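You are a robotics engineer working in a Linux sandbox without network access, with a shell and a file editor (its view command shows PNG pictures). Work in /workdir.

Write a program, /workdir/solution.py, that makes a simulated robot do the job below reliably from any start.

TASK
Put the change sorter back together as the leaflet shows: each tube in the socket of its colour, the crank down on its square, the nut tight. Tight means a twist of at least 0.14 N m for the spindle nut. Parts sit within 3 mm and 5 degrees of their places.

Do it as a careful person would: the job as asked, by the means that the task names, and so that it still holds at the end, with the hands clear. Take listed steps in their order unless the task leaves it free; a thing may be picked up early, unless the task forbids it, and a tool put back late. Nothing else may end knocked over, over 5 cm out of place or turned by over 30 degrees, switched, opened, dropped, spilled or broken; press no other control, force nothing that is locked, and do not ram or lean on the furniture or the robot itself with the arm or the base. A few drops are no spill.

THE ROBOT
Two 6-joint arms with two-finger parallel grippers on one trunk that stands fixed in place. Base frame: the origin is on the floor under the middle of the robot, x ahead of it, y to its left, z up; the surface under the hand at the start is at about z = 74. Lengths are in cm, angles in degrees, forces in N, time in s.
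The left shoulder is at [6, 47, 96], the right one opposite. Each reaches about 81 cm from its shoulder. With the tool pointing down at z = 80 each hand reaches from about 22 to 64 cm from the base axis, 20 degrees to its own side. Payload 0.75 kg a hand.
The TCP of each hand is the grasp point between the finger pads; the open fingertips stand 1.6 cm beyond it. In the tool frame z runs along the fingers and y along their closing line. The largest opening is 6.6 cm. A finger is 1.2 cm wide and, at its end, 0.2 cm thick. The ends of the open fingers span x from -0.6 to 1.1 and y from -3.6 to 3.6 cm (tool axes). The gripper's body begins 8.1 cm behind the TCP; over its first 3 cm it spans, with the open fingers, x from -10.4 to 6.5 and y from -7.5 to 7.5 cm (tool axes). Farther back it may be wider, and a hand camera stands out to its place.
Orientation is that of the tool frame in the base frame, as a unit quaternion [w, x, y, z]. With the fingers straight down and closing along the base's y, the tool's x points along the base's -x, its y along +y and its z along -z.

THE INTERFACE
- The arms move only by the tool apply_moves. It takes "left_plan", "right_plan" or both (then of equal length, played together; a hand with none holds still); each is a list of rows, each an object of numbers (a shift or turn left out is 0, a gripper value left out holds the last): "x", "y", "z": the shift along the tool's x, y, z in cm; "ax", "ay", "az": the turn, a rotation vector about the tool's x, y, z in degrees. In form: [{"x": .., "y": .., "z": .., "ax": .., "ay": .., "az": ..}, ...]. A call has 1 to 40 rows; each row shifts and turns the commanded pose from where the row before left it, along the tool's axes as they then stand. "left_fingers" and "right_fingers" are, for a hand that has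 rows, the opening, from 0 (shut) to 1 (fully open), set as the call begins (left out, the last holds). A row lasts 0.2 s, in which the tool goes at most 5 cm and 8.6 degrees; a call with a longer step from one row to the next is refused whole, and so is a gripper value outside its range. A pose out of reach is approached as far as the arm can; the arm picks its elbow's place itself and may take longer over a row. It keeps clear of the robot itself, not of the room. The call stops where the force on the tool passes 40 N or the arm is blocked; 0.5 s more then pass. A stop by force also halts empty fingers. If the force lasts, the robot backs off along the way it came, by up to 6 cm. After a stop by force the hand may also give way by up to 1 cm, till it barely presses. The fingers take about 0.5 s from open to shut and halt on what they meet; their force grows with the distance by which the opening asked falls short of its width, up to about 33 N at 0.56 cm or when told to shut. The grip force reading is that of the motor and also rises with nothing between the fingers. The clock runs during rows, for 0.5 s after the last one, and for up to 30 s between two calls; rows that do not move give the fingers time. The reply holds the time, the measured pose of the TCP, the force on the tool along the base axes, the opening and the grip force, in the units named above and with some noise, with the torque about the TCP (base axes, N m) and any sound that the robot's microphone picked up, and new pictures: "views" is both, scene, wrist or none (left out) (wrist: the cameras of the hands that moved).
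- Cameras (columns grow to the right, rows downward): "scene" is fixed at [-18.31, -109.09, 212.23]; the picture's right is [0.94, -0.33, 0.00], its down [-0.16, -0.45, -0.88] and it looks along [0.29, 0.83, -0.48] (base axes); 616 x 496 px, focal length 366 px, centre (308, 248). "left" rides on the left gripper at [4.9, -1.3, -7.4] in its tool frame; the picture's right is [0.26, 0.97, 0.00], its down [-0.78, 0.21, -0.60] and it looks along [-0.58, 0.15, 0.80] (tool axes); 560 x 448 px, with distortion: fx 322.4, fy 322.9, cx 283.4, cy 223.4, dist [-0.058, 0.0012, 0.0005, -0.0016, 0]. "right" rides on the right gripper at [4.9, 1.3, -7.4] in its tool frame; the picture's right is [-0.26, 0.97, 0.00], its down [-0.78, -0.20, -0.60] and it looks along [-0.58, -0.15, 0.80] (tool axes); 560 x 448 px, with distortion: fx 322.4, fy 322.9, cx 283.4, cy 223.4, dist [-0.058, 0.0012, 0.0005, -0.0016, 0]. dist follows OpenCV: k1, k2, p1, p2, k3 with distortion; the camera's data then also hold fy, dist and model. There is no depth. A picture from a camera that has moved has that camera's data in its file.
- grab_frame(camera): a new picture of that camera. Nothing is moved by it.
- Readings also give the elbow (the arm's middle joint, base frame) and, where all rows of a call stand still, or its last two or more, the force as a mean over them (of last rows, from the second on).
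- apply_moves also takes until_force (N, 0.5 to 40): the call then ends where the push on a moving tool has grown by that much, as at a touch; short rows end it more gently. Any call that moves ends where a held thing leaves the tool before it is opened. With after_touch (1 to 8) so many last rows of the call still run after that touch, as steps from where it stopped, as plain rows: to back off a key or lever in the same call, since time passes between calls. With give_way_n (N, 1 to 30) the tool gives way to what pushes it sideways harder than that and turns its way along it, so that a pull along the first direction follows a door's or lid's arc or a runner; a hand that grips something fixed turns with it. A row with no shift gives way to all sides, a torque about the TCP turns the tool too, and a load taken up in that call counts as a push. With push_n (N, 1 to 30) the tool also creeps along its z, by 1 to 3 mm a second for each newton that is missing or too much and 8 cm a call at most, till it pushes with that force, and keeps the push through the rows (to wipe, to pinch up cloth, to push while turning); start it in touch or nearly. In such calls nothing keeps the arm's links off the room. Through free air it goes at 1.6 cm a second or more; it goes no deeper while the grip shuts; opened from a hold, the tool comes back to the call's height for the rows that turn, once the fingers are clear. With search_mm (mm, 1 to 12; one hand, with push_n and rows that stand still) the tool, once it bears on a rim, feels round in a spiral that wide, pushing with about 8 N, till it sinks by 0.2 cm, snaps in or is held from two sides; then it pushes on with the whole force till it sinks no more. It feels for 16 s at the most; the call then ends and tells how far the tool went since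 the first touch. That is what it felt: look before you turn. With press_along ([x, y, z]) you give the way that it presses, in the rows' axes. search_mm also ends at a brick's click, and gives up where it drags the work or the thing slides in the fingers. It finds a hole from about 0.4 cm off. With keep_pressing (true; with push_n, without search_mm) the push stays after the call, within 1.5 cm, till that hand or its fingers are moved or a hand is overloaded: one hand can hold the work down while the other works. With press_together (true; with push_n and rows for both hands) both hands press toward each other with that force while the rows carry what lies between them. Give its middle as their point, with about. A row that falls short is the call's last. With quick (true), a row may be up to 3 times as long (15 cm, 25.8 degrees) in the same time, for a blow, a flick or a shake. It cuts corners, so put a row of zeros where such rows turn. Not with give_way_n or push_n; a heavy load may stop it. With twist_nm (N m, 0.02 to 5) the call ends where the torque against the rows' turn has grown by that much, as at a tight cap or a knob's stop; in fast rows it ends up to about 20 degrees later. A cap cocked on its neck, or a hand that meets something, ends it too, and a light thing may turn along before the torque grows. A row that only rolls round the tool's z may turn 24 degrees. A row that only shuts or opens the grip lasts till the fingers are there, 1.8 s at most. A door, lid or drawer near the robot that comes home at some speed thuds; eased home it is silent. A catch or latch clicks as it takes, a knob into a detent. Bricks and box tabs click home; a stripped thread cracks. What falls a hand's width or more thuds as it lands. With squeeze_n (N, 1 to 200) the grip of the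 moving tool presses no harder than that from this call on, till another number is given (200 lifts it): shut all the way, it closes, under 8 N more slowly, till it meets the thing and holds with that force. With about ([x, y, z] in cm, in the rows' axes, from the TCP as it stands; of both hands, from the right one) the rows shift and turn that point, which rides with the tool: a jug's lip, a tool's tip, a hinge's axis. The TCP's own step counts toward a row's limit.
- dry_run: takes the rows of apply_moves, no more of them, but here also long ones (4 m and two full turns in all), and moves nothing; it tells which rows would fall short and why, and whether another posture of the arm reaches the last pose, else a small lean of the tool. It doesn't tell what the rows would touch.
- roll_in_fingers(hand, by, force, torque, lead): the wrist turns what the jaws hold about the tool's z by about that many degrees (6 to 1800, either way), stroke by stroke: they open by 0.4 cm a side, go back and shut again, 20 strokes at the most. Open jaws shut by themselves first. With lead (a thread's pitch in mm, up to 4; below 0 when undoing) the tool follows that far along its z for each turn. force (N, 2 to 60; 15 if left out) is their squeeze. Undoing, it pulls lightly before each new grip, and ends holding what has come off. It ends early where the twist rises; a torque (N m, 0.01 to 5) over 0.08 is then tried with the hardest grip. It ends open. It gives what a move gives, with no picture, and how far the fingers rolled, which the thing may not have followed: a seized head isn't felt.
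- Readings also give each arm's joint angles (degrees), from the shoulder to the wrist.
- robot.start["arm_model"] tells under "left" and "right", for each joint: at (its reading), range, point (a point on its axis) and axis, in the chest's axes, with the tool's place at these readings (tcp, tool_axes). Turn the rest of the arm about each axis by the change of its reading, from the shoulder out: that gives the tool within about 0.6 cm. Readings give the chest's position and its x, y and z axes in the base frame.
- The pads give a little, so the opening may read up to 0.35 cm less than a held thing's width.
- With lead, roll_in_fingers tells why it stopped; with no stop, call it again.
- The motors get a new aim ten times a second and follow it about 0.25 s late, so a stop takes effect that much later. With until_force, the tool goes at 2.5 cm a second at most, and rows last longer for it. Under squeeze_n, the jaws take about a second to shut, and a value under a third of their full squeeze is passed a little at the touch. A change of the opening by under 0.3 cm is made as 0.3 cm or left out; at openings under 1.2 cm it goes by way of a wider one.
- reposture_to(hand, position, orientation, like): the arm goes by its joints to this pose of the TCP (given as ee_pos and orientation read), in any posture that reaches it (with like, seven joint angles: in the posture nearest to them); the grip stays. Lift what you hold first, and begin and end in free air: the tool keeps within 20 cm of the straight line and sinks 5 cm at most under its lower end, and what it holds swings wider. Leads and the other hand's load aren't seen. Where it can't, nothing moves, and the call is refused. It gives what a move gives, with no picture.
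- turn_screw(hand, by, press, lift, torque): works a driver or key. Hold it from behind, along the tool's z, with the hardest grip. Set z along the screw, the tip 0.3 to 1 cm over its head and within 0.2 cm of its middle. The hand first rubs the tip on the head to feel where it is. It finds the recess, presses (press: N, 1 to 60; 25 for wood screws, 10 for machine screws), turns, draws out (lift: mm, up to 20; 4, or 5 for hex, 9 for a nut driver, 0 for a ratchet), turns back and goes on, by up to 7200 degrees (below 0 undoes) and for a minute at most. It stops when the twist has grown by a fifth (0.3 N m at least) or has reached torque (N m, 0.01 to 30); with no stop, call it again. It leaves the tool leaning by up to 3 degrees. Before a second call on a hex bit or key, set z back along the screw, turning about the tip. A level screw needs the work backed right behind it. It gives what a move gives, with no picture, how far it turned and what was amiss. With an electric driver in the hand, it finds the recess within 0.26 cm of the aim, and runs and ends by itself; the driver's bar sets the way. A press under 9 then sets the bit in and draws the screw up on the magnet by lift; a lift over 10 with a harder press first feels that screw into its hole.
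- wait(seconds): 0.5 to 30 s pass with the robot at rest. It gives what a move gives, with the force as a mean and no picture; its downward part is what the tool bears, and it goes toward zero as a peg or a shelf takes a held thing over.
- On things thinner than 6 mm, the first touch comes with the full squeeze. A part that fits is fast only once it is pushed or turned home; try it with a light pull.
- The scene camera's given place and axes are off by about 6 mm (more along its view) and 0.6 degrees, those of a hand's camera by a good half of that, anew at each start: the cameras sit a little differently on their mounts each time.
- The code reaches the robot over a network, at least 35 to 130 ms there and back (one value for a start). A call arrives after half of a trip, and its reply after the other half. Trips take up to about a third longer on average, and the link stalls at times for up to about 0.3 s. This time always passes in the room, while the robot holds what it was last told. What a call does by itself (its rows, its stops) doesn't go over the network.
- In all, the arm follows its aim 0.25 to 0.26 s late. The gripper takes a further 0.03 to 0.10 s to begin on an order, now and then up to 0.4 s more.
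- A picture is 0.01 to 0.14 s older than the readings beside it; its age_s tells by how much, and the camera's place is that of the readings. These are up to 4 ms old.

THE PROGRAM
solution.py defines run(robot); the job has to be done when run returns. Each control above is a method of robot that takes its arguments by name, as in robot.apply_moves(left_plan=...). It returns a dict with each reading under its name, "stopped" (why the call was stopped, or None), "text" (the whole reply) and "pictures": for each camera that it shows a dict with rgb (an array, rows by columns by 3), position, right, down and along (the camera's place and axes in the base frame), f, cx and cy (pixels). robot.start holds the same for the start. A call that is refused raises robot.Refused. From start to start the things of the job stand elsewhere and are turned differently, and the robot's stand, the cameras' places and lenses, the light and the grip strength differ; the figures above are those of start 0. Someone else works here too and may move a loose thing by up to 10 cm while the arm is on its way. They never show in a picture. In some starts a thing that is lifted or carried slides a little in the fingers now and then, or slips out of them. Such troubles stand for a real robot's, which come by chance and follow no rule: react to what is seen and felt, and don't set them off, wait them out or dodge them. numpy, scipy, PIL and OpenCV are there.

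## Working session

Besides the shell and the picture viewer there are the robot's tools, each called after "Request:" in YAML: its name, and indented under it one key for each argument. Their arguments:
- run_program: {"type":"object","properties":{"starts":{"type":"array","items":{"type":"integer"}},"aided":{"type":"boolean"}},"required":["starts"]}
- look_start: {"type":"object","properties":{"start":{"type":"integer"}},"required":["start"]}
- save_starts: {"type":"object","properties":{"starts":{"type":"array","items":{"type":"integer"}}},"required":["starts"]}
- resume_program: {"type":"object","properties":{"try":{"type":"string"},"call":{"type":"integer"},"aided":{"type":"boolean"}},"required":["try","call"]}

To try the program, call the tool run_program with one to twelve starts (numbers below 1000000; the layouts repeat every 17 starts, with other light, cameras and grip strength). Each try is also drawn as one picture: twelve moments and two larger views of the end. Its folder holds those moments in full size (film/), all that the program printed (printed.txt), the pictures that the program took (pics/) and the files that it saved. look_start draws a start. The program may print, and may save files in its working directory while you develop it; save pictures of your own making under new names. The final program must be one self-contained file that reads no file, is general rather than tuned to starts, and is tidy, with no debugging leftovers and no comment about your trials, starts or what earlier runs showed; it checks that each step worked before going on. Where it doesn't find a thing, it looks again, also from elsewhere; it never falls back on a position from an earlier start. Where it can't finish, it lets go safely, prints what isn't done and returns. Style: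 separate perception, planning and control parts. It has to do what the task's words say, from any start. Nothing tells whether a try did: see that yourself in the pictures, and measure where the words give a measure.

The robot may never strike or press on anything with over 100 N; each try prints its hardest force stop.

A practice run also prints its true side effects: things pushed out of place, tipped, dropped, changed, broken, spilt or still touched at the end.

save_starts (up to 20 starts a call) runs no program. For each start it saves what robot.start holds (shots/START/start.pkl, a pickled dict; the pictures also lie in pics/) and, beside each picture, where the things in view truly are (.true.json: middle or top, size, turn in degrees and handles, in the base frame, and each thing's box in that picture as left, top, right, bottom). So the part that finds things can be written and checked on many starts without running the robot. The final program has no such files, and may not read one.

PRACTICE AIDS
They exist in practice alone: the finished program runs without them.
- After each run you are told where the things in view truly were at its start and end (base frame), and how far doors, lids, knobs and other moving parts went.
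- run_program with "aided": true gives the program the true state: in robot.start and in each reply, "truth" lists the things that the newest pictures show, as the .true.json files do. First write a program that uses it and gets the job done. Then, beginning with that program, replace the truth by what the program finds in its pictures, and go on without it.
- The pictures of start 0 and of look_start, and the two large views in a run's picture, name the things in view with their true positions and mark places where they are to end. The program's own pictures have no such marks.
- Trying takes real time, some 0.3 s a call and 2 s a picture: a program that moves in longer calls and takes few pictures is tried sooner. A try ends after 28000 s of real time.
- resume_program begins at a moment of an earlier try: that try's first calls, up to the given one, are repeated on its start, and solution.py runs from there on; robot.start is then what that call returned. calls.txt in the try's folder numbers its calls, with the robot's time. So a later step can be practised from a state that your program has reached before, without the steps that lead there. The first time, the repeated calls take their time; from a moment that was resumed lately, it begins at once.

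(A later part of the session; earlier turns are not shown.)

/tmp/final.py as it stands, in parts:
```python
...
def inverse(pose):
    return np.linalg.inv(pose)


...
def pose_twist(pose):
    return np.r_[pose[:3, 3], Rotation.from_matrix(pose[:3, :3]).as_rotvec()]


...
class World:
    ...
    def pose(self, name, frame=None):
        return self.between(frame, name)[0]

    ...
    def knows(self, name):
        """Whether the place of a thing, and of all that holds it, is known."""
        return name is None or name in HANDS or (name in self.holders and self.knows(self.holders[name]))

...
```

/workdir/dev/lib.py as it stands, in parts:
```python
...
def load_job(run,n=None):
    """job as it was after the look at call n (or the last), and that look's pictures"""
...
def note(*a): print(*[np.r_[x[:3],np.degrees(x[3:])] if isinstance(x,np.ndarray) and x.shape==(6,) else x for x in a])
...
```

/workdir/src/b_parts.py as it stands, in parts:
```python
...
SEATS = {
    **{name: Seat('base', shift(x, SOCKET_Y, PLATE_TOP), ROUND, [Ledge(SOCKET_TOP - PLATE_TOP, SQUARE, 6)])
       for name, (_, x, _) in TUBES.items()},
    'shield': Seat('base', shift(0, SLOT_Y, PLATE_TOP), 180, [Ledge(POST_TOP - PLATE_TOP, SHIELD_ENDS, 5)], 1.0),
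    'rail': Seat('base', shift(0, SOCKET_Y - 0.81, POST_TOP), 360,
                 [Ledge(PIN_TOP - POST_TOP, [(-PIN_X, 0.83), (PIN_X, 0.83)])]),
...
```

Request:
run_program:
  starts: [408,425,442,459]

```text
start 408: the program ran to its end; ended at 525 s after 225 calls; force stops 0; side effects: none; picture: runs/042_start408/film.png
truly, at the start (base frame, cm): change sorter base middle [36.8, 13.2, 83.5], turned 97.0 degrees; dime tube middle [38.3, 54.4, 77.7], turned -87.0 degrees; penny tube middle [38.5, 27.2, 77.7], turned -52.0 degrees; quarter tube middle [66.2, 26.7, 77.7], turned 159.0 degrees; front shield middle [56.8, 43.4, 78.2], turned -85.0 degrees; coin rail middle [39.1, 41.3, 74.8], turned -86.0 degrees; hopper bowl middle [56.4, -3.9, 75.9], turned -29.0 degrees; pocket disc middle [46.9, -20.5, 76.7], turned 18.0 degrees; hand crank middle [32.8, -28.8, 75.6], turned 143.0 degrees; spindle nut middle [37.6, -9.6, 74.7], turned -20.0 degrees; shield stand middle [56.9, 43.4, 75.1], turned -85.0 degrees; leaflet middle [77.1, -4.8, 87.3], turned -94.0 degrees
truly, at the end (base frame, cm): change sorter base middle [46.0, 17.1, 83.5], turned 123.0 degrees; dime tube middle [53.5, 15.3, 79.7], turned 95.0 degrees; penny tube middle [51.4, 18.3, 79.7], turned -66.0 degrees; nickel tube middle [49.5, 21.4, 79.7], turned -178.0 degrees; coin rail middle [51.1, 20.5, 84.6], turned 123.0 degrees; hopper bowl middle [56.4, -3.9, 75.9], turned -29.0 degrees; pocket disc middle [46.9, -20.5, 76.7], turned 18.0 degrees; hand crank middle [32.8, -28.8, 75.6], turned 143.0 degrees
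Stopped: enough.

start 425: the program ran to its end; ended at 603 s after 265 calls; force stops 0; side effects: none; picture: runs/042_start425/film.png
truly, at the start (base frame, cm): change sorter base middle [36.8, 13.2, 83.5], turned 97.0 degrees; dime tube middle [38.3, 54.4, 77.7], turned -87.0 degrees; penny tube middle [38.5, 27.2, 77.7], turned -52.0 degrees; nickel tube middle [29.9, 28.6, 77.7], turned 161.0 degrees; quarter tube middle [66.2, 26.8, 77.7], turned 159.0 degrees; front shield middle [56.8, 43.4, 78.2], turned -85.0 degrees; coin rail middle [39.1, 41.3, 74.8], turned -86.0 degrees; hopper bowl middle [56.4, -3.8, 75.9], turned -29.0 degrees; pocket disc middle [46.9, -20.5, 76.7], turned 18.0 degrees; hand crank middle [32.9, -28.8, 75.6], turned 143.0 degrees; spindle nut middle [37.6, -9.6, 74.7], turned -20.0 degrees; shield stand middle [56.9, 43.5, 75.1], turned -85.0 degrees
truly, at the end (base frame, cm): change sorter base middle [48.4, 18.8, 83.5], turned 141.0 degrees; dime tube middle [56.1, 19.4, 79.7], turned 113.0 degrees; penny tube middle [53.3, 21.7, 79.7], turned -52.0 degrees; nickel tube middle [50.3, 24.0, 79.7], turned -55.0 degrees; quarter tube middle [47.3, 26.5, 79.7], turned 133.0 degrees; coin rail middle [52.2, 23.6, 84.6], turned 141.0 degrees; hopper bowl middle [56.4, -3.8, 75.9], turned -29.0 degrees; pocket disc middle [46.9, -20.5, 76.7], turned 18.0 degrees; hand crank middle [32.9, -28.8, 75.6], turned 143.0 degrees
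Stopped: enough.

start 442: the program ran to its end; ended at 629 s after 274 calls; force stops 0; side effects: none; picture: runs/042_start442/film.png
truly, at the start (base frame, cm): change sorter base middle [36.8, 13.2, 83.5], turned 97.0 degrees; dime tube middle [38.3, 54.4, 77.7], turned -87.0 degrees; penny tube middle [38.5, 27.2, 77.7], turned -52.0 degrees; nickel tube middle [29.9, 28.6, 77.7], turned 161.0 degrees; quarter tube middle [66.2, 26.7, 77.7], turned 159.0 degrees; front shield middle [56.8, 43.4, 78.2], turned -85.0 degrees; coin rail middle [39.1, 41.3, 74.8], turned -86.0 degrees; hopper bowl middle [56.4, -3.9, 75.9], turned -29.0 degrees; pocket disc middle [46.9, -20.5, 76.7], turned 18.0 degrees; hand crank middle [32.8, -28.8, 75.6], turned 143.0 degrees; spindle nut middle [37.6, -9.6, 74.7], turned -20.0 degrees; shield stand middle [56.9, 43.4, 75.1], turned -85.0 degrees; leaflet middle [77.1, -4.8, 87.3], turned -94.0 degrees
truly, at the end (base frame, cm): change sorter base middle [46.6, 16.6, 83.5], turned 43.0 degrees; penny tube middle [48.7, 11.3, 79.7], turned 131.0 degrees; nickel tube middle [51.5, 13.8, 79.7], turned 71.0 degrees; quarter tube middle [54.2, 16.5, 79.7], turned -160.0 degrees; coin rail middle [50.8, 12.1, 84.6], turned 42.0 degrees; hopper bowl middle [56.4, -3.9, 75.9], turned -29.0 degrees; pocket disc middle [46.9, -20.5, 76.7], turned 18.0 degrees; hand crank middle [32.8, -28.8, 75.6], turned 143.0 degrees; spindle nut middle [37.6, -9.6, 74.7], turned -20.0 degrees
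Stopped: enough.

start 459: the program ran to its end; ended at 568 s after 249 calls; force stops 0; side effects: none; picture: runs/042_start459/film.png
truly, at the start (base frame, cm): change sorter base middle [36.8, 13.2, 83.5], turned 97.0 degrees; dime tube middle [38.3, 54.4, 77.7], turned -87.0 degrees; penny tube middle [38.5, 27.2, 77.7], turned -52.0 degrees; nickel tube middle [29.9, 28.6, 77.7], turned 161.0 degrees; quarter tube middle [66.2, 26.7, 77.7], turned 159.0 degrees; front shield middle [56.8, 43.4, 78.2], turned -85.0 degrees; coin rail middle [39.1, 41.3, 74.8], turned -86.0 degrees; hopper bowl middle [56.4, -3.9, 75.9], turned -29.0 degrees; pocket disc middle [46.9, -20.5, 76.7], turned 18.0 degrees; hand crank middle [32.8, -28.8, 75.6], turned 143.0 degrees; spindle nut middle [37.6, -9.6, 74.7], turned -20.0 degrees; shield stand middle [56.9, 43.4, 75.1], turned -85.0 degrees; leaflet middle [77.1, -4.8, 87.3], turned -94.0 degrees
truly, at the end (base frame, cm): change sorter base middle [47.3, 18.6, 83.5], turned 133.0 degrees; dime tube middle [55.0, 18.2, 79.7], turned 106.0 degrees; penny tube middle [52.6, 20.7, 79.7], turned 95.0 degrees; nickel tube middle [50.0, 23.5, 79.7], turned -62.0 degrees; quarter tube middle [47.3, 26.4, 79.7], turned 114.0 degrees; coin rail middle [51.7, 22.9, 84.6], turned 133.0 degrees; hopper bowl middle [56.4, -3.9, 75.9], turned -29.0 degrees; pocket disc middle [46.9, -20.5, 76.7], turned 18.0 degrees; hand crank middle [32.8, -28.8, 75.6], turned 143.0 degrees; spindle nut middle [37.6, -9.6, 74.7], turned -20.0 degrees
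Stopped: enough.
```

```bash
cd /workdir; for s in 408 425 442 459; do echo == $s; grep -v -E "CHECKPOINT (hover|done)|aimed|home|lower" runs/042_start$s/log.txt | cut -c1-150; done
```

```text
== 408
  0    0 drops {}
 17   48 CHECKPOINT surveyed
 17   48 AWAY [36.85 13.23] 96.96
 17   48 pick base left 0.39 lean 10 tip 0 None
 25   62 grip base 1.39 1.38 [0.02 -0.00 -0.10 | 0.0 -0.1 0.0]
 26   65 dragged [1.28 -1.19 0.51 | 0.3 1.6 0.8] [-8.6, 0.7, -4.8]
 31   76 base [-0.93 2.39 0.09 | 0.0 -0.0 -0.0]
 31   76 AWAY [40.75 15.68] 79.51
 31   76 pick base left 1.53 lean 20 tip 0 None
 38   91 grip base 1.39 1.38 [-0.03 0.00 -0.03 | 0.0 -0.1 -0.0]
 39   94 dragged [1.24 -0.23 0.35 | -0.3 1.4 0.3] [-9.9, 7.0, -3.6]
 44  107 base [-0.35 2.83 -0.01 | -0.0 0.0 1.5]
 44  107 AWAY [43.85 14.1 ] 102.24
 44  107 pick base left 0.52 lean 10 tip 0 None
 52  122 grip base 1.39 1.38 [-0.01 0.00 -0.06 | 0.0 0.1 -0.0]
 53  125 dragged [1.32 -1.42 0.53 | 0.3 1.5 0.8] [-10.8, 0.9, -2.4]
 58  136 base [-1.34 2.39 -0.01 | -0.0 -0.0 -0.7]
 58  136 AWAY [47.43 15.86] 82.94
 58  136 pick base left 4.01 lean 25 tip 0 None
 66  155 grip base 1.39 1.38 [-0.12 0.00 -0.06 | -0.0 -0.1 -0.0]
 67  158 dragged [-1.06 0.45 0.09 | -0.1 -1.1 0.4] [-1.2, -0.2, -3.4]
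 72  169 base [-0.61 2.14 0.01 | -0.0 0.0 0.7]
 72  169 AWAY [49.24 14.5 ] 97.87
 72  169 CHECKPOINT away
 72  169 facing [49.24 14.5 ] 97.87 -35.58
 72  169 pick base left 5.62 lean 10 tip 0 None
 79  194 grip base 1.39 1.38 [-0.05 0.00 0.02 | -0.0 -0.0 -0.0]
 80  197 dragged [-0.89 0.44 0.40 | -0.2 -0.1 -1.3] [3.4, 1.5, -0.4]
 85  208 base [0.26 -1.89 0.00 | 0.0 -0.0 1.9]
 85  208 facing [45.93 17.15] 122.93 9.36
 85  208 CHECKPOINT faced
 85  208 pick quarter tube left 2.33 lean 20 tip 0 base
 92  234 grip quarter tube 2.81 2.91 [-0.10 0.00 -0.07 | -0.0 -0.2 -0.0]
 94  236 station quarter tube base left 1.26 0.00
103  256 landed quarter tube 0 [0.07 0.06 0.42 | 0.2 0.3 0.0] -0.61 True
107  263 released quarter tube True [0.04 -0.01 0.05 | 0.3 -0.0 -0.0] True
107  263 pick dime tube left 1.51 lean 10 tip 0 base
115  282 grip dime tube 2.14 2.27 [0.03 0.00 -0.05 | 0.0 -0.1 -0.0]
117  285 station dime tube base left 1.04 0.00
125  306 landed dime tube 0 [-0.11 0.04 0.53 | -0.1 -1.3 0.0] -0.50 True
129  313 released dime tube True [0.02 0.01 0.01 | -0.1 0.2 0.0] True
129  313 pick nickel tube left 4.43 lean 10 tip 0 base
136  331 grip nickel tube 2.52 2.60 [-0.07 -0.00 0.07 | 0.0 -0.1 -0.0]
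138  334 station nickel tube base left 3.63 0.00
147  356 landed nickel tube 0 [-0.07 -0.10 0.48 | 0.1 1.1 -0.3] -0.55 True
151  362 released nickel tube True [0.02 0.03 0.02 | 0.4 0.4 -0.0] True
151  362 pick penny tube left 4.62 lean 10 tip 0 base
159  378 grip penny tube 2.29 2.38 [-0.04 -0.00 -0.06 | 0.0 -0.0 0.0]
161  380 station penny tube base left 3.66 0.00
170  409 landed penny tube 0 [-0.04 -0.12 0.67 | -0.1 0.6 -0.4] -0.36 True
174  416 released penny tube True [0.04 -0.05 0.01 | -0.1 0.3 0.0] True
174  416 pick shield left 1.64 lean 10 tip 0 base
182  434 grip shield 0.32 0.40 [-0.06 0.00 0.03 | -0.0 0.2 0.0]
184  437 station shield base left 1.19 0.00
193  455 landed shield 0 [-0.07 -0.15 7.41 | 0.1 0.2 -0.1] -0.36 True
201  469 released shield True [0.00 -0.06 0.07 | 2.0 -0.1 -0.4] True
201  469 pick rail left 1.16 lean 10 tip 0 base
208  485 grip rail 0.34 0.36 [-0.11 0.00 0.03 | -0.0 -0.1 -0.0]
210  488 station rail base left 0.69 0.00
217  506 landed rail 0 [0.07 0.10 0.75 | 0.5 -0.6 -0.2] -0.51 True
221  513 released rail True [-0.02 -0.00 0.08 | 0.9 -0.2 -0.0] True
225  524 UNDONE ['bowl', 'disc', 'crank', 'nut']
== 425
  0    0 drops {}
 17   51 CHECKPOINT surveyed
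 17   51 AWAY [36.81 13.19] 97.08
 17   51 pick base left 0.39 lean 10 tip 0 None
 24   64 grip base 1.38 1.38 [-0.20 -0.00 -0.08 | 0.0 -0.4 -0.0]
 25   67 dragged [1.29 -1.45 0.41 | 0.3 1.5 1.8] [-6.9, 0.0, -0.6]
 30   79 base [-1.07 2.16 0.07 | -0.0 0.0 -1.4]
 30   79 AWAY [40.9  15.46] 78.21
 30   79 pick base left 1.56 lean 20 tip 0 None
 38   93 grip base 1.38 1.38 [0.08 0.00 0.02 | -0.0 0.1 0.0]
 39   96 dragged [1.47 -0.69 0.13 | 0.1 1.5 -0.2] [-1.3, -2.6, -2.5]
 44  109 base [-0.90 2.76 0.02 | 0.0 -0.0 1.9]
 44  109 AWAY [44.07 13.44] 101.53
 44  109 pick base left 0.56 lean 10 tip 0 None
 52  124 grip base 1.38 1.38 [-0.16 -0.00 -0.08 | 0.0 -0.2 0.0]
 53  127 dragged [1.29 -1.84 0.50 | 0.5 1.5 1.9] [-4.0, -2.4, -1.6]
 58  138 base [-1.48 2.09 -0.01 | -0.0 0.0 -1.6]
 58  138 AWAY [47.97 15.07] 81.49
 58  138 pick base left 8.04 lean 35 tip 0 None
 65  152 grip base 0.56 0.61 [0.01 0.00 -0.02 | -0.0 0.2 -0.0]
 66  155 dragged [0.47 -1.35 -0.35 | 0.9 0.2 0.4] [-3.1, -0.1, -3.2]
 71  168 base [-1.12 2.12 0.02 | 0.0 -0.0 8.5]
 71  168 AWAY [52.06 12.74] 110.90
 71  168 pick nut left 1.98 lean 25 tip 0 table
 78  184 grip nut 2.65 2.80 [-0.00 -0.00 0.13 | 0.0 -0.2 0.0]
 80  186 station nut table left 0.52 0.00
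 88  200 released nut True [0.03 0.02 -0.00 | -0.0 0.0 -0.0] True
 88  200 CHECKPOINT away
 88  200 facing [52.04 12.75] 110.76 -33.37
 88  200 pick base left 6.68 lean 10 tip 0 None
 95  222 grip base 1.38 1.38 [0.06 -0.00 -0.06 | -0.0 0.0 0.0]
 96  226 dragged [-0.44 -0.26 0.11 | 0.6 -0.2 -1.0] [6.1, -2.0, -0.1]
101  238 base [-0.71 -1.42 0.00 | 0.0 -0.0 5.6]
101  238 facing [48.23 18.81] 140.83 13.42
101  238 CHECKPOINT faced
101  238 pick quarter tube left 2.37 lean 20 tip 0 base
109  264 grip quarter tube 2.78 2.91 [-0.07 0.00 -0.01 | 0.0 -0.1 -0.0]
111  267 station quarter tube base left 1.26 0.00
120  286 landed quarter tube 0 [0.09 -0.00 0.37 | -0.1 0.9 -0.3] -0.66 True
124  293 released quarter tube True [0.06 0.01 0.06 | 0.0 0.4 0.0] True
124  293 pick dime tube left 1.51 lean 10 tip 0 base
132  311 grip dime tube 2.12 2.27 [0.01 0.00 0.03 | -0.0 -0.0 -0.0]
134  314 station dime tube base left 1.00 0.00
143  335 landed dime tube 0 [0.05 -0.04 0.53 | -0.2 -1.7 -0.0] -0.50 True
147  342 released dime tube True [-0.04 -0.04 -0.02 | 0.2 -0.2 0.0] True
147  342 pick nickel tube left 3.52 lean 10 tip 0 base
154  360 grip nickel tube 2.47 2.60 [-0.06 0.00 -0.13 | -0.0 -0.3 0.0]
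156  362 station nickel tube base left 3.26 0.00
166  395 landed nickel tube 0 [0.03 0.06 0.59 | -0.1 -0.2 -0.2] -0.44 True
170  402 released nickel tube True [0.00 0.02 0.01 | -0.3 -0.2 0.0] True
170  402 pick penny tube left 4.17 lean 10 tip 0 base
179  427 grip penny tube 2.26 2.38 [-0.10 0.00 -0.11 | -0.0 -0.1 0.0]
181  430 station penny tube base left 3.33 0.00
189  452 landed penny tube 0 [0.18 -0.07 0.58 | -0.1 -1.0 -0.1] -0.45 True
193  460 released penny tube True [-0.02 0.01 -0.00 | 0.1 0.1 0.0] True
193  460 pick shield left 1.57 lean 10 tip 0 base
200  477 grip shield 0.30 0.40 [0.02 0.00 -0.00 | 0.0 0.0 0.0]
202  480 station shield base left 1.15 0.00
210  495 landed shield 0 [0.11 0.10 7.73 | 0.1 -0.5 0.4] -0.04 False
215  503 landed shield 1 [0.13 0.27 7.78 | 0.3 -0.1 1.0] 0.01 False
220  511 landed shield 2 [-0.08 0.13 7.69 | 0.1 0.5 -1.0] -0.08 False
225  519 landed shield 3 [0.04 0.18 7.73 | 0.1 -0.6 1.4] -0.04 False
231  528 landed shield 4 [-0.12 -0.05 7.18 | 0.0 1.8 -0.8] -0.59 True
239  542 released shield True [-0.00 -0.01 -0.05 | -0.2 -0.1 0.2] True
239  542 pick rail left 0.98 lean 10 tip 0 base
246  558 grip rail 0.33 0.36 [0.10 0.00 -0.03 | 0.0 0.0 -0.0]
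248  561 station rail base left 0.59 0.00
257  584 landed rail 0 [0.07 0.06 0.58 | 0.6 1.0 0.1] -0.68 True
261  591 released rail True [0.02 0.02 0.01 | 1.0 -0.0 -0.1] True
265  603 UNDONE ['bowl', 'disc', 'crank', 'nut']
== 442
  0    0 drops {}
 20   58 CHECKPOINT surveyed
 20   58 AWAY [36.92 13.16] 96.94
 20   58 pick base left 0.39 lean 10 tip 0 None
 28   74 grip base 1.39 1.38 [0.06 -0.00 -0.01 | -0.0 -0.0 0.0]
 29   77 dragged [1.26 -1.36 0.42 | 0.3 1.4 1.3] [-5.5, -1.1, -4.6]
 34   90 base [-1.07 2.15 0.07 | -0.0 0.0 -0.7]
 34   90 AWAY [41.03 15.44] 78.80
 34   90 pick base left 1.62 lean 20 tip 0 None
 41  107 grip base 1.39 1.38 [0.02 0.00 0.03 | -0.0 0.0 0.0]
 42  110 dragged [1.58 -0.63 0.20 | 0.1 1.3 0.7] [-7.5, 3.4, -5.4]
 47  121 base [-0.74 2.92 0.01 | 0.0 -0.0 0.7]
 47  121 AWAY [44.07 13.5 ] 100.89
 47  121 pick base left 0.56 lean 10 tip 0 None
 55  135 grip base 1.39 1.38 [0.04 -0.00 -0.02 | 0.0 0.1 -0.0]
 56  138 dragged [1.20 -1.42 0.52 | 0.3 1.7 1.3] [-4.9, -0.7, -1.7]
 61  150 base [-1.21 2.14 0.01 | -0.0 0.0 -1.3]
 61  150 AWAY [47.98 15.44] 81.24
 61  150 pick base left 1.01 lean 20 tip 0 None
 68  163 grip base 1.39 1.38 [-0.02 -0.00 -0.01 | -0.0 -0.0 0.0]
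 69  166 dragged [1.08 -2.10 0.54 | 0.8 1.7 1.2] [-10.1, 1.0, -6.0]
 74  177 base [-1.74 2.09 0.02 | -0.0 0.0 -0.1]
 74  177 AWAY [51.91 17.19] 69.11
 74  177 pick nickel tube left 0.71 lean 10 tip 0 table
 81  193 grip nickel tube 2.50 2.60 [0.03 -0.00 -0.06 | -0.0 0.2 0.0]
 83  196 station nickel tube table left 0.33 0.00
 91  210 released nickel tube True [-0.04 -0.09 -0.00 | 0.0 -0.0 -0.0] True
 91  210 CHECKPOINT away
 91  210 facing [51.88 17.2 ] 69.15 -32.80
 91  210 pick nickel tube left 1.07 lean 10 tip 0 table
 98  233 grip nickel tube 2.50 2.60 [-0.03 -0.00 0.03 | 0.0 -0.2 0.0]
100  235 station nickel tube table left 0.73 0.00
108  249 released nickel tube True [-0.01 0.04 -0.00 | 0.0 -0.0 0.0] True
108  249 facing [51.87 17.26] 69.13 -32.73
108  249 pick base left 6.91 lean 20 tip 0 None
115  268 grip base 1.39 1.38 [-0.05 0.00 0.03 | -0.0 0.0 0.0]
116  271 dragged [-0.08 -0.25 0.20 | 0.2 -0.2 0.7] [5.3, -5.9, 0.7]
121  283 base [-0.14 -0.67 -0.01 | -0.0 0.0 -0.9]
121  283 facing [46.65 16.56] 42.56 19.55
121  283 CHECKPOINT faced
121  283 pick nickel tube left 5.09 lean 0 tip 0 base
128  307 grip nickel tube 2.47 2.60 [0.12 -0.00 -0.14 | 0.0 0.3 0.0]
130  309 station nickel tube base left 3.73 0.00
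139  334 landed nickel tube 0 [-0.12 0.06 0.78 | -0.1 -0.2 -0.1] -0.25 False
144  341 landed nickel tube 1 [-0.07 0.08 0.90 | -0.2 -0.5 -0.3] -0.13 False
150  350 landed nickel tube 2 [-0.06 0.04 0.74 | -0.1 0.3 -1.6] -0.29 True
154  357 released nickel tube True [0.00 -0.02 -0.02 | -0.0 0.5 0.0] True
154  357 pick quarter tube left 8.96 lean 20 tip 0 base
161  371 grip quarter tube 2.81 2.91 [0.05 -0.00 -0.00 | 0.0 0.1 0.0]
163  374 station quarter tube base left 4.90 0.00
171  391 landed quarter tube 0 [0.04 0.11 0.41 | 0.2 -2.0 0.1] -0.62 True
175  398 released quarter tube True [-0.02 0.02 0.03 | -0.2 -0.2 -0.0] True
175  398 pick dime tube left 1.91 lean 0 tip 0 base
182  414 grip dime tube 2.12 2.27 [0.04 -0.00 -0.05 | -0.0 -0.0 0.0]
184  416 station dime tube base left 1.49 0.00
194  446 landed dime tube 0 [0.02 0.09 0.48 | 0.1 -0.3 0.1] -0.55 True
198  453 released dime tube True [-0.00 -0.01 -0.06 | -0.1 -0.3 0.0] True
198  453 pick penny tube left 5.47 lean 0 tip 0 base
206  471 grip penny tube 2.27 2.38 [-0.04 0.00 -0.09 | -0.0 0.1 -0.0]
208  474 station penny tube base left 4.51 0.00
217  497 landed penny tube 0 [-0.22 -0.07 0.31 | -0.2 0.1 0.1] -0.72 True
221  504 released penny tube True [-0.01 0.00 0.08 | 0.0 0.2 -0.0] True
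221  504 pick shield left 6.76 lean 35 tip 0 base
229  524 grip shield 0.31 0.40 [0.00 -0.00 -0.09 | 0.0 -0.1 0.0]
231  526 station shield base left 4.35 0.00
239  547 landed shield 0 [0.10 -0.08 7.28 | 0.1 -0.3 -0.1] -0.49 True
247  562 released shield True [-0.03 -0.01 0.02 | 0.2 0.2 0.1] True
247  562 pick rail left 8.72 lean 40 tip 0 base
255  582 grip rail 0.34 0.36 [-0.09 -0.00 0.13 | 0.0 -0.1 0.0]
257  584 station rail base left 4.25 0.00
266  608 landed rail 0 [-0.11 0.06 0.70 | -0.4 0.3 -0.1] -0.56 True
270  615 released rail True [-0.03 0.01 0.06 | -0.2 0.1 -0.3] True
274  629 UNDONE ['dime tube', 'bowl', 'disc', 'crank', 'nut']
== 459
  0    0 drops {}
 17   47 CHECKPOINT surveyed
 17   47 AWAY [36.97 13.15] 97.02
 17   47 pick base left 0.39 lean 10 tip 0 None
 24   60 grip base 1.38 1.38 [-0.10 -0.00 -0.16 | 0.0 -0.2 -0.0]
 25   63 dragged [1.34 -1.39 0.48 | 0.3 1.6 1.6] [-8.8, -0.3, -1.9]
 30   75 base [-0.95 2.20 0.08 | -0.0 -0.0 -1.1]
 30   75 AWAY [41.05 15.55] 78.51
 30   75 pick base left 1.57 lean 20 tip 0 None
 38   89 grip base 1.38 1.38 [0.07 -0.00 0.07 | -0.0 0.0 0.0]
 39   92 dragged [1.98 -1.00 0.01 | 0.4 1.4 0.6] [0.3, -6.4, -1.7]
 44  105 lose base
 44  105 base False
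 47  116 AWAY [53.22 14.4 ] 101.31
 47  116 pick base left 1.05 lean 20 tip 0 None
 54  130 grip base 1.38 1.38 [-0.18 -0.00 0.04 | 0.0 -0.1 -0.0]
 55  132 dragged [1.14 -1.22 0.13 | 0.4 1.4 1.0] [-2.1, -1.2, -2.6]
 60  143 base [-1.09 1.79 0.02 | -0.0 0.0 -1.0]
 60  143 AWAY [54.72 14.83] 89.55
 60  143 CHECKPOINT away
 60  143 facing [54.72 14.83] 89.55 -61.70
 60  143 pick base left 9.54 lean 10 tip 0 None
 67  161 grip base 1.38 1.38 [-0.04 -0.00 0.09 | 0.0 -0.0 -0.0]
 68  166 dragged [-0.96 0.23 0.31 | 0.0 -0.0 -1.8] [6.9, -1.7, 0.0]
 73  177 base [0.02 -1.70 0.02 | 0.0 -0.0 3.1]
 73  177 facing [47.28 18.59] 133.18 11.50
 73  177 CHECKPOINT faced
 73  177 pick quarter tube left 2.34 lean 20 tip 0 base
 81  203 grip quarter tube 2.80 2.91 [-0.09 0.00 0.04 | 0.0 -0.1 -0.0]
 83  206 station quarter tube base left 1.45 0.00
 91  227 landed quarter tube 0 [0.05 0.09 0.62 | 0.4 1.3 -0.2] -0.41 True
 95  233 released quarter tube True [0.04 0.02 0.00 | -0.1 0.3 -0.0] True
 95  233 pick dime tube left 1.48 lean 10 tip 0 base
102  251 grip dime tube 2.12 2.27 [0.03 -0.00 -0.06 | 0.0 -0.0 0.0]
104  253 station dime tube base left 1.11 0.00
112  274 landed dime tube 0 [-0.17 -0.04 0.50 | -0.1 -1.8 -0.2] -0.53 True
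116  281 released dime tube True [-0.03 0.01 -0.03 | 0.0 0.1 0.0] True
116  281 pick nickel tube left 3.81 lean 10 tip 0 base
123  299 grip nickel tube 2.45 2.60 [-0.04 -0.00 -0.05 | 0.0 -0.0 -0.0]
125  301 station nickel tube base left 2.93 0.00
135  330 landed nickel tube 0 [0.06 0.05 0.54 | 0.2 -0.4 0.1] -0.49 True
139  337 released nickel tube True [-0.01 -0.04 0.00 | -0.3 -0.4 0.0] True
139  337 pick penny tube left 4.38 lean 10 tip 0 base
147  366 grip penny tube 2.27 2.38 [0.05 -0.00 -0.07 | 0.0 -0.1 -0.0]
149  369 station penny tube base left 3.53 0.00
159  399 landed penny tube 0 [-0.01 -0.08 0.57 | -0.3 1.2 -0.1] -0.46 True
163  406 released penny tube True [-0.15 -0.12 -0.29 | 1.7 -1.8 0.0] True
163  406 pick shield left 1.51 lean 10 tip 0 base
171  424 grip shield 0.30 0.40 [-0.08 0.00 0.07 | -0.0 -0.0 0.0]
173  427 station shield base left 1.21 0.00
182  448 landed shield 0 [-0.13 -0.06 7.59 | -0.2 0.4 0.0] -0.18 False
188  457 landed shield 1 [-0.00 -0.01 7.73 | -0.2 -0.7 0.9] -0.04 False
194  466 landed shield 2 [-0.38 0.02 7.59 | -0.0 1.6 -0.9] -0.18 False
199  474 landed shield 3 [-0.08 0.26 7.82 | 0.3 -0.1 1.3] 0.05 False
204  482 landed shield 4 [-0.11 0.09 7.63 | -0.0 1.4 -0.9] -0.14 False
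210  490 landed shield 5 [-0.36 -0.26 7.63 | 0.0 1.4 1.6] -0.14 False
216  500 landed shield 6 [-0.11 -0.07 7.09 | -0.1 0.3 -0.2] -0.68 True
224  513 released shield True [0.00 -0.04 -0.05 | -0.3 -0.2 0.0] True
224  513 pick rail left 1.01 lean 10 tip 0 base
231  528 grip rail 0.33 0.36 [-0.12 0.00 -0.05 | -0.0 -0.3 -0.0]
233  531 station rail base left 0.62 0.00
241  550 landed rail 0 [0.09 0.12 0.61 | 0.4 -0.3 -0.1] -0.65 True
245  557 released rail True [0.04 0.04 0.01 | 1.8 -0.1 0.1] True
249  568 UNDONE ['bowl', 'disc', 'crank', 'nut']
```

Request:
resume_program:
  try: "041_start341"
  call: 185

```text
start 341: the program ran to its end; ended at 581 s after 50 calls; force stops 0; side effects: none; picture: runs/043_start341/film.png
truly, at the start (base frame, cm): change sorter base middle [54.0, -0.4, 83.5], turned -6.0 degrees; dime tube middle [38.5, 35.0, 77.7], turned 16.0 degrees; penny tube middle [46.9, 41.6, 77.7], turned 174.0 degrees; nickel tube middle [51.2, 19.9, 77.7], turned -97.0 degrees; quarter tube middle [33.8, 2.6, 77.7], turned -138.0 degrees; front shield middle [69.4, 20.8, 78.2], turned -74.0 degrees; coin rail middle [36.2, 16.2, 74.8], turned -180.0 degrees; hopper bowl middle [52.9, -22.4, 75.9], turned -163.0 degrees; pocket disc middle [51.7, -44.9, 76.7], turned 21.0 degrees; hand crank middle [32.3, -17.6, 75.6], turned -24.0 degrees; spindle nut middle [41.3, -15.3, 74.7], turned 109.0 degrees; leaflet middle [77.6, -24.2, 87.3], turned -96.0 degrees; shield stand middle [69.5, 20.9, 75.1], turned -74.0 degrees
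truly, at the end (base frame, cm): change sorter base middle [54.0, -0.4, 83.5], turned -6.0 degrees; dime tube middle [47.9, -5.1, 79.7], turned 9.0 degrees; penny tube middle [51.5, -5.5, 79.7], turned 36.0 degrees; nickel tube middle [55.1, -5.9, 79.7], turned 144.0 degrees; quarter tube middle [59.1, -6.3, 79.7], turned 156.0 degrees; front shield middle [53.2, -8.3, 79.8], turned 174.0 degrees; coin rail middle [36.2, 16.2, 74.8], turned -180.0 degrees; hopper bowl middle [52.9, -22.4, 75.9], turned -163.0 degrees; pocket disc middle [51.7, -44.9, 76.7], turned 21.0 degrees; hand crank middle [32.3, -17.6, 75.6], turned -24.0 degrees; spindle nut middle [41.3, -15.3, 74.7], turned 109.0 degrees
```

Request:
resume_program:
  try: "041_start346"
  call: 61

```text
start 346: the program ran to its end; ended at 226 s after 32 calls; force stops 0; side effects: none; picture: runs/044_start346/film.png
truly, at the start (base frame, cm): change sorter base middle [56.8, 0.0, 83.5], turned -90.0 degrees; dime tube middle [43.4, -10.4, 77.7], turned -178.0 degrees; penny tube middle [49.9, 38.5, 77.7], turned 105.0 degrees; nickel tube middle [79.7, 30.6, 77.7], turned 90.0 degrees; quarter tube middle [44.3, 8.5, 77.7], turned 69.0 degrees; front shield middle [62.0, 24.8, 78.2], turned -102.0 degrees; coin rail middle [46.1, 24.2, 74.8], turned -47.0 degrees; hopper bowl middle [56.9, -21.1, 75.9], turned -86.0 degrees; pocket disc middle [48.0, -39.8, 76.7], turned -18.0 degrees; hand crank middle [42.3, -29.5, 75.6], turned 169.0 degrees; spindle nut middle [39.1, -5.3, 74.7], turned 161.0 degrees
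truly, at the end (base frame, cm): change sorter base middle [56.8, 0.0, 83.5], turned -90.0 degrees; dime tube middle [51.4, 5.6, 79.7], turned 124.0 degrees; penny tube middle [49.9, 38.5, 77.7], turned 105.0 degrees; nickel tube middle [51.5, -1.7, 79.7], turned 74.0 degrees; quarter tube middle [51.5, -5.5, 79.7], turned 88.0 degrees; front shield middle [62.0, 24.8, 78.2], turned -102.0 degrees; coin rail middle [46.1, 24.2, 74.8], turned -47.0 degrees; hopper bowl middle [56.9, -21.1, 75.9], turned -86.0 degrees; pocket disc middle [48.0, -39.8, 76.7], turned -18.0 degrees; hand crank middle [42.3, -29.5, 75.6], turned 169.0 degrees
```

```bash
cd /workdir; tail -22 runs/042_start442/looks.txt | cut -c1-330; cat runs/043_start341/log.txt runs/044_start346/log.txt| cut -c1-150; cd dev; cat v2.py; python3 - <<'E'
from lib import *
for n in (198,221,247,270):
    j,_=load_job('042_start442',n);print(n,j.bench.vision.misses['dime tube'],j.world.knows('dime tube') and note(pose_twist(inverse(SEATS['dime tube'].pose)@j.world.pose('dime tube','base'))))
E
```

```text
202 l:rail 0.24/0.85/1.00 l:penn 1.00/0.69/0.37
208 l:rail 0.16/0.86/0.60 l:penn 0.87/0.79/0.50
211 l:base 0.64/0.68/0.91 l:bowl 0.29/0.81/1.00 l:quar 0.86/0.85/0.81 l:dime 0.90/0.82/0.74 l:nick 0.87/0.80/0.89 l:penn 0.84/0.71/0.99 l:nut 0.97/0.77/1.00 r:base 0.84/0.51/0.77 r:bowl 0.33/0.82/0.85 r:quar 0.39/0.85/0.86 r:dime 0.83/0.66/0.72 r:nick 0.55/0.76/0.99 r:penn 0.68/0.85/0.91 r:shie 0.41/0.57/0.45
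213 l:base 0.39/0.70/0.94 l:bowl 0.58/0.69/1.00 l:quar 0.76/0.75/0.70 l:dime 0.54/0.82/0.66 l:nick 0.72/0.65/0.41 l:penn 0.77/0.77/0.51 r:base 0.80/0.50/0.78 r:bowl 0.33/0.81/0.93 r:quar 0.39/0.84/0.85 r:dime 0.83/0.68/0.69 r:nick 0.55/0.72/0.97 r:penn 0.84/0.68/0.98 r:shie 0.41/0.70/0.69
217 l:base 0.26/0.75/0.89 l:bowl 0.59/0.69/0.96 l:quar 0.68/0.72/0.60 l:dime 0.28/0.79/0.81 l:nick 0.48/0.65/0.31 l:penn 0.54/0.68/0.58 r:base 0.76/0.50/0.79 r:bowl 0.33/0.82/0.98 r:quar 0.38/0.85/0.85 r:dime 0.83/0.65/0.69 r:nick 0.44/0.76/0.92 r:penn 0.65/0.59/0.96 r:shie 0.42/0.65/0.64
221 l:base 0.54/0.65/0.90 l:bowl 0.62/0.74/1.00 l:quar 0.81/0.81/0.79 l:dime 0.86/0.84/0.67 l:nick 0.89/0.78/0.61 l:penn 0.91/0.86/0.78 r:base 0.85/0.51/0.72 r:bowl 0.33/0.82/0.87 r:quar 0.37/0.86/0.82 r:dime 0.83/0.65/0.73 r:nick 0.56/0.69/0.89 r:penn 0.84/0.66/0.95 r:shie 0.42/0.68/0.49
223 l:base 0.34/0.66/0.99 l:rail 0.27/0.71/1.00 l:stan 0.41/0.65/0.89 l:shie 0.64/0.80/0.93
225 l:base 0.37/0.52/0.95 l:rail 0.22/0.62/0.60 l:stan 0.41/0.61/0.99 l:shie 0.65/0.86/0.82
231 l:base 0.37/0.66/0.99 l:rail 0.13/0.64/0.60 l:stan 0.31/0.51/0.96 l:shie 0.33/0.75/0.91
234 l:base 0.28/0.71/0.84 l:rail 0.19/0.63/0.60 l:quar 0.31/0.44/0.00! l:nick 0.18/0.35/0.05! l:stan 1.00/0.67/0.93 l:shie 0.32/0.76/0.89 r:base 0.84/0.50/0.72 r:bowl 0.33/0.82/0.94 r:quar 0.38/0.86/0.82 r:dime 0.83/0.65/0.66 r:nick 0.55/0.68/0.89 r:penn 0.84/0.67/0.97 r:shie 0.48/0.65/0.95
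236 l:base 0.32/0.65/0.79 l:rail 0.15/0.63/0.60 l:quar 0.46/0.57/0.37 l:nick 0.35/0.55/0.45 l:stan 1.00/0.67/0.95 l:shie 0.32/0.80/0.76 r:base 0.84/0.50/0.72 r:bowl 0.33/0.82/0.91 r:quar 0.38/0.84/0.84 r:dime 0.83/0.66/0.73 r:nick 0.56/0.67/0.85 r:penn 0.84/0.67/0.93 r:shie 0.52/0.69/0.94
239 l:base 0.33/0.64/0.79 l:quar 0.48/0.57/0.41 l:nick 0.42/0.52/0.51 l:penn 0.13/0.73/1.00 l:stan 1.00/0.68/0.93 l:shie 0.32/0.78/0.97 r:base 0.83/0.49/0.70 r:bowl 0.33/0.82/0.91 r:quar 0.38/0.83/0.82 r:dime 0.83/0.60/0.63 r:nick 0.56/0.64/0.90 r:penn 0.84/0.60/0.93 r:shie 0.54/0.74/0.99
241 l:base 0.27/0.59/0.71 l:quar 0.35/0.61/0.39 l:nick 0.46/0.66/0.67 l:penn 0.39/0.78/0.98 l:stan 0.70/0.65/0.92 l:shie 0.31/0.81/0.95 r:base 0.81/0.47/0.68 r:bowl 0.33/0.81/0.91 r:quar 0.38/0.74/0.63 r:dime 0.83/0.57/0.42 r:nick 0.55/0.55/0.65 r:penn 0.84/0.55/0.76 r:shie 0.57/0.76/0.99
243 l:base 0.22/0.55/0.62 l:dime 0.18/0.66/0.97 l:nick 0.40/0.76/0.84 l:penn 0.55/0.74/1.00 l:shie 0.32/0.78/1.00 r:base 0.75/0.47/0.68 r:bowl 0.33/0.80/0.89 r:quar 0.38/0.64/0.33 r:dime 0.83/0.55/0.20! r:nick 0.55/0.43/0.37! r:penn 0.84/0.44/0.64 r:shie 0.55/0.78/0.96
247 l:base 0.30/0.70/0.86 l:quar 0.57/0.87/0.96 l:dime 0.24/0.83/1.00 l:nick 0.69/0.74/0.96 l:penn 0.68/0.80/0.97 l:stan 0.36/0.67/0.91 l:shie 0.54/0.76/0.98 r:base 0.81/0.40/0.56! r:bowl 0.33/0.81/0.99 r:quar 0.27/0.57/0.07! r:dime 0.51/0.55/0.27! r:nick 0.44/0.43/0.21! r:penn 0.61/0.49/0.41! r:shie 0.60/0.63/0.99
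250 l:base 0.27/0.70/0.96 l:rail 0.64/0.71/1.00 l:stan 0.18/0.78/1.00
252 l:base 0.28/0.73/0.90 l:rail 0.59/0.65/1.00 l:nut 0.32/0.87/0.89
257 l:rail 0.35/0.55/0.64
260 l:base 0.14/0.73/0.92 l:rail 0.34/0.61/0.69 l:stan 0.24/0.39/0.46! l:shie 0.23/0.71/1.00 r:base 0.82/0.41/0.55! r:bowl 0.33/0.80/1.00 r:rail 0.56/0.82/1.00 r:quar 0.34/0.60/0.08! r:dime 0.74/0.54/0.11! r:nick 0.51/0.47/0.19! r:penn 0.75/0.49/0.30! r:shie 0.60/0.61/1.00
262 l:base 0.14/0.70/0.84 l:rail 0.34/0.66/0.76 l:stan 0.37/0.61/0.75 l:shie 0.29/0.74/1.00 r:base 0.72/0.39/0.55! r:bowl 0.33/0.80/1.00 r:rail 0.65/0.81/0.97 r:quar 0.34/0.57/0.08! r:dime 0.73/0.54/0.17! r:nick 0.51/0.46/0.20! r:penn 0.75/0.38/0.35! r:shie 0.60/0.62/0.98
266 l:base 0.14/0.70/0.92 l:rail 0.35/0.65/0.83 l:stan 0.23/0.56/0.81 r:base 0.77/0.40/0.48! r:bowl 0.33/0.79/1.00 r:rail 0.72/0.72/0.96 r:quar 0.34/0.57/0.09! r:dime 0.73/0.53/0.10! r:nick 0.51/0.43/0.05! r:penn 0.75/0.34/0.22! r:shie 0.60/0.64/0.99
270 l:base 0.19/0.77/0.73 l:rail 0.59/0.73/1.00 l:stan 0.86/0.66/0.94 r:base 0.73/0.39/0.53! r:bowl 0.33/0.80/1.00 r:rail 0.72/0.76/0.98 r:quar 0.27/0.62/0.00! r:dime 0.42/0.57/0.05! r:nick 0.28/0.43/0.00! r:penn 0.32/0.34/0.11! r:shie 0.57/0.80/0.99
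189  470 pick shield left 22.57 lean 110 tip -30 base
198  494 grip shield 0.32 0.40 [0.15 -0.00 -0.03 | -0.0 0.3 0.0]
203  510 pick shield right 0 lean 30 tip 0 base
211  525 grip shield 0.32 0.40 [0.00 0.00 0.10 | 0.0 0.1 -0.0]
214  529 station shield base right 1.95 0.00
219  546 CHECKPOINT hover shield
221  549 aimed shield [-0.21 0.05 8.24 | 4.9 0.2 -0.2]
223  552 landed shield 0 [-0.08 -0.15 7.15 | -0.2 0.2 0.2] -0.62 True
225  556 lower shield [-0.06 -0.07 4.49 | -0.0 0.1 0.1]
227  559 lower shield [-0.05 0.04 1.98 | -0.0 0.2 0.1]
228  562 home shield [-0.12 -0.11 0.61 | -0.4 0.3 -0.0]
231  566 released shield True [-0.00 -0.03 -0.12 | 0.1 -0.1 0.1] True
231  566 CHECKPOINT done shield
 65  141 pick nickel tube left 12.90 lean 60 tip 0 base
 73  171 grip nickel tube 2.50 2.60 [-0.23 -0.00 -0.02 | 0.0 -0.2 0.0]
 75  174 station nickel tube base left 2.63 0.00
 81  198 CHECKPOINT hover nickel tube
 83  201 aimed nickel tube [0.15 0.09 1.48 | -3.7 -4.6 0.3]
 85  204 landed nickel tube 0 [-0.07 0.03 0.16 | -0.0 -1.3 0.2] -0.87 True
 86  206 home nickel tube [-0.01 0.05 0.03 | 0.2 -0.1 0.0]
 89  211 released nickel tube True [0.00 0.02 0.02 | 0.2 -0.2 0.0] True
 89  211 CHECKPOINT done nickel tube
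from lib import *
# usage: v2.py run n1 n2 ... : pictures of the looks at these calls, with the world overlaid
run=sys.argv[1];ims=[];lab=[]
for n in sys.argv[2:]:
    raw=n.endswith('r');n=int(n.rstrip('r'))
    j,p=load_job(run,n)
    for pic in p: ims.append(overlay(pic,[],1.4) if raw else overlay_world(j.world,pic,1.4));lab.append('%d %s'%(n,pic.hand))
montage(ims,2,labels=lab)
[ 0.   -0.01 -0.06 -0.02 -0.34 15.28]
198 0 None
[ 0.01  0.03 -0.06  0.42 -0.58 15.29]
221 0 None
[ 0.01  0.04 -0.05  0.4  -0.53 15.29]
247 0 None
[ 0.01  0.04 -0.05  0.38 -0.53 15.29]
270 3 None
```

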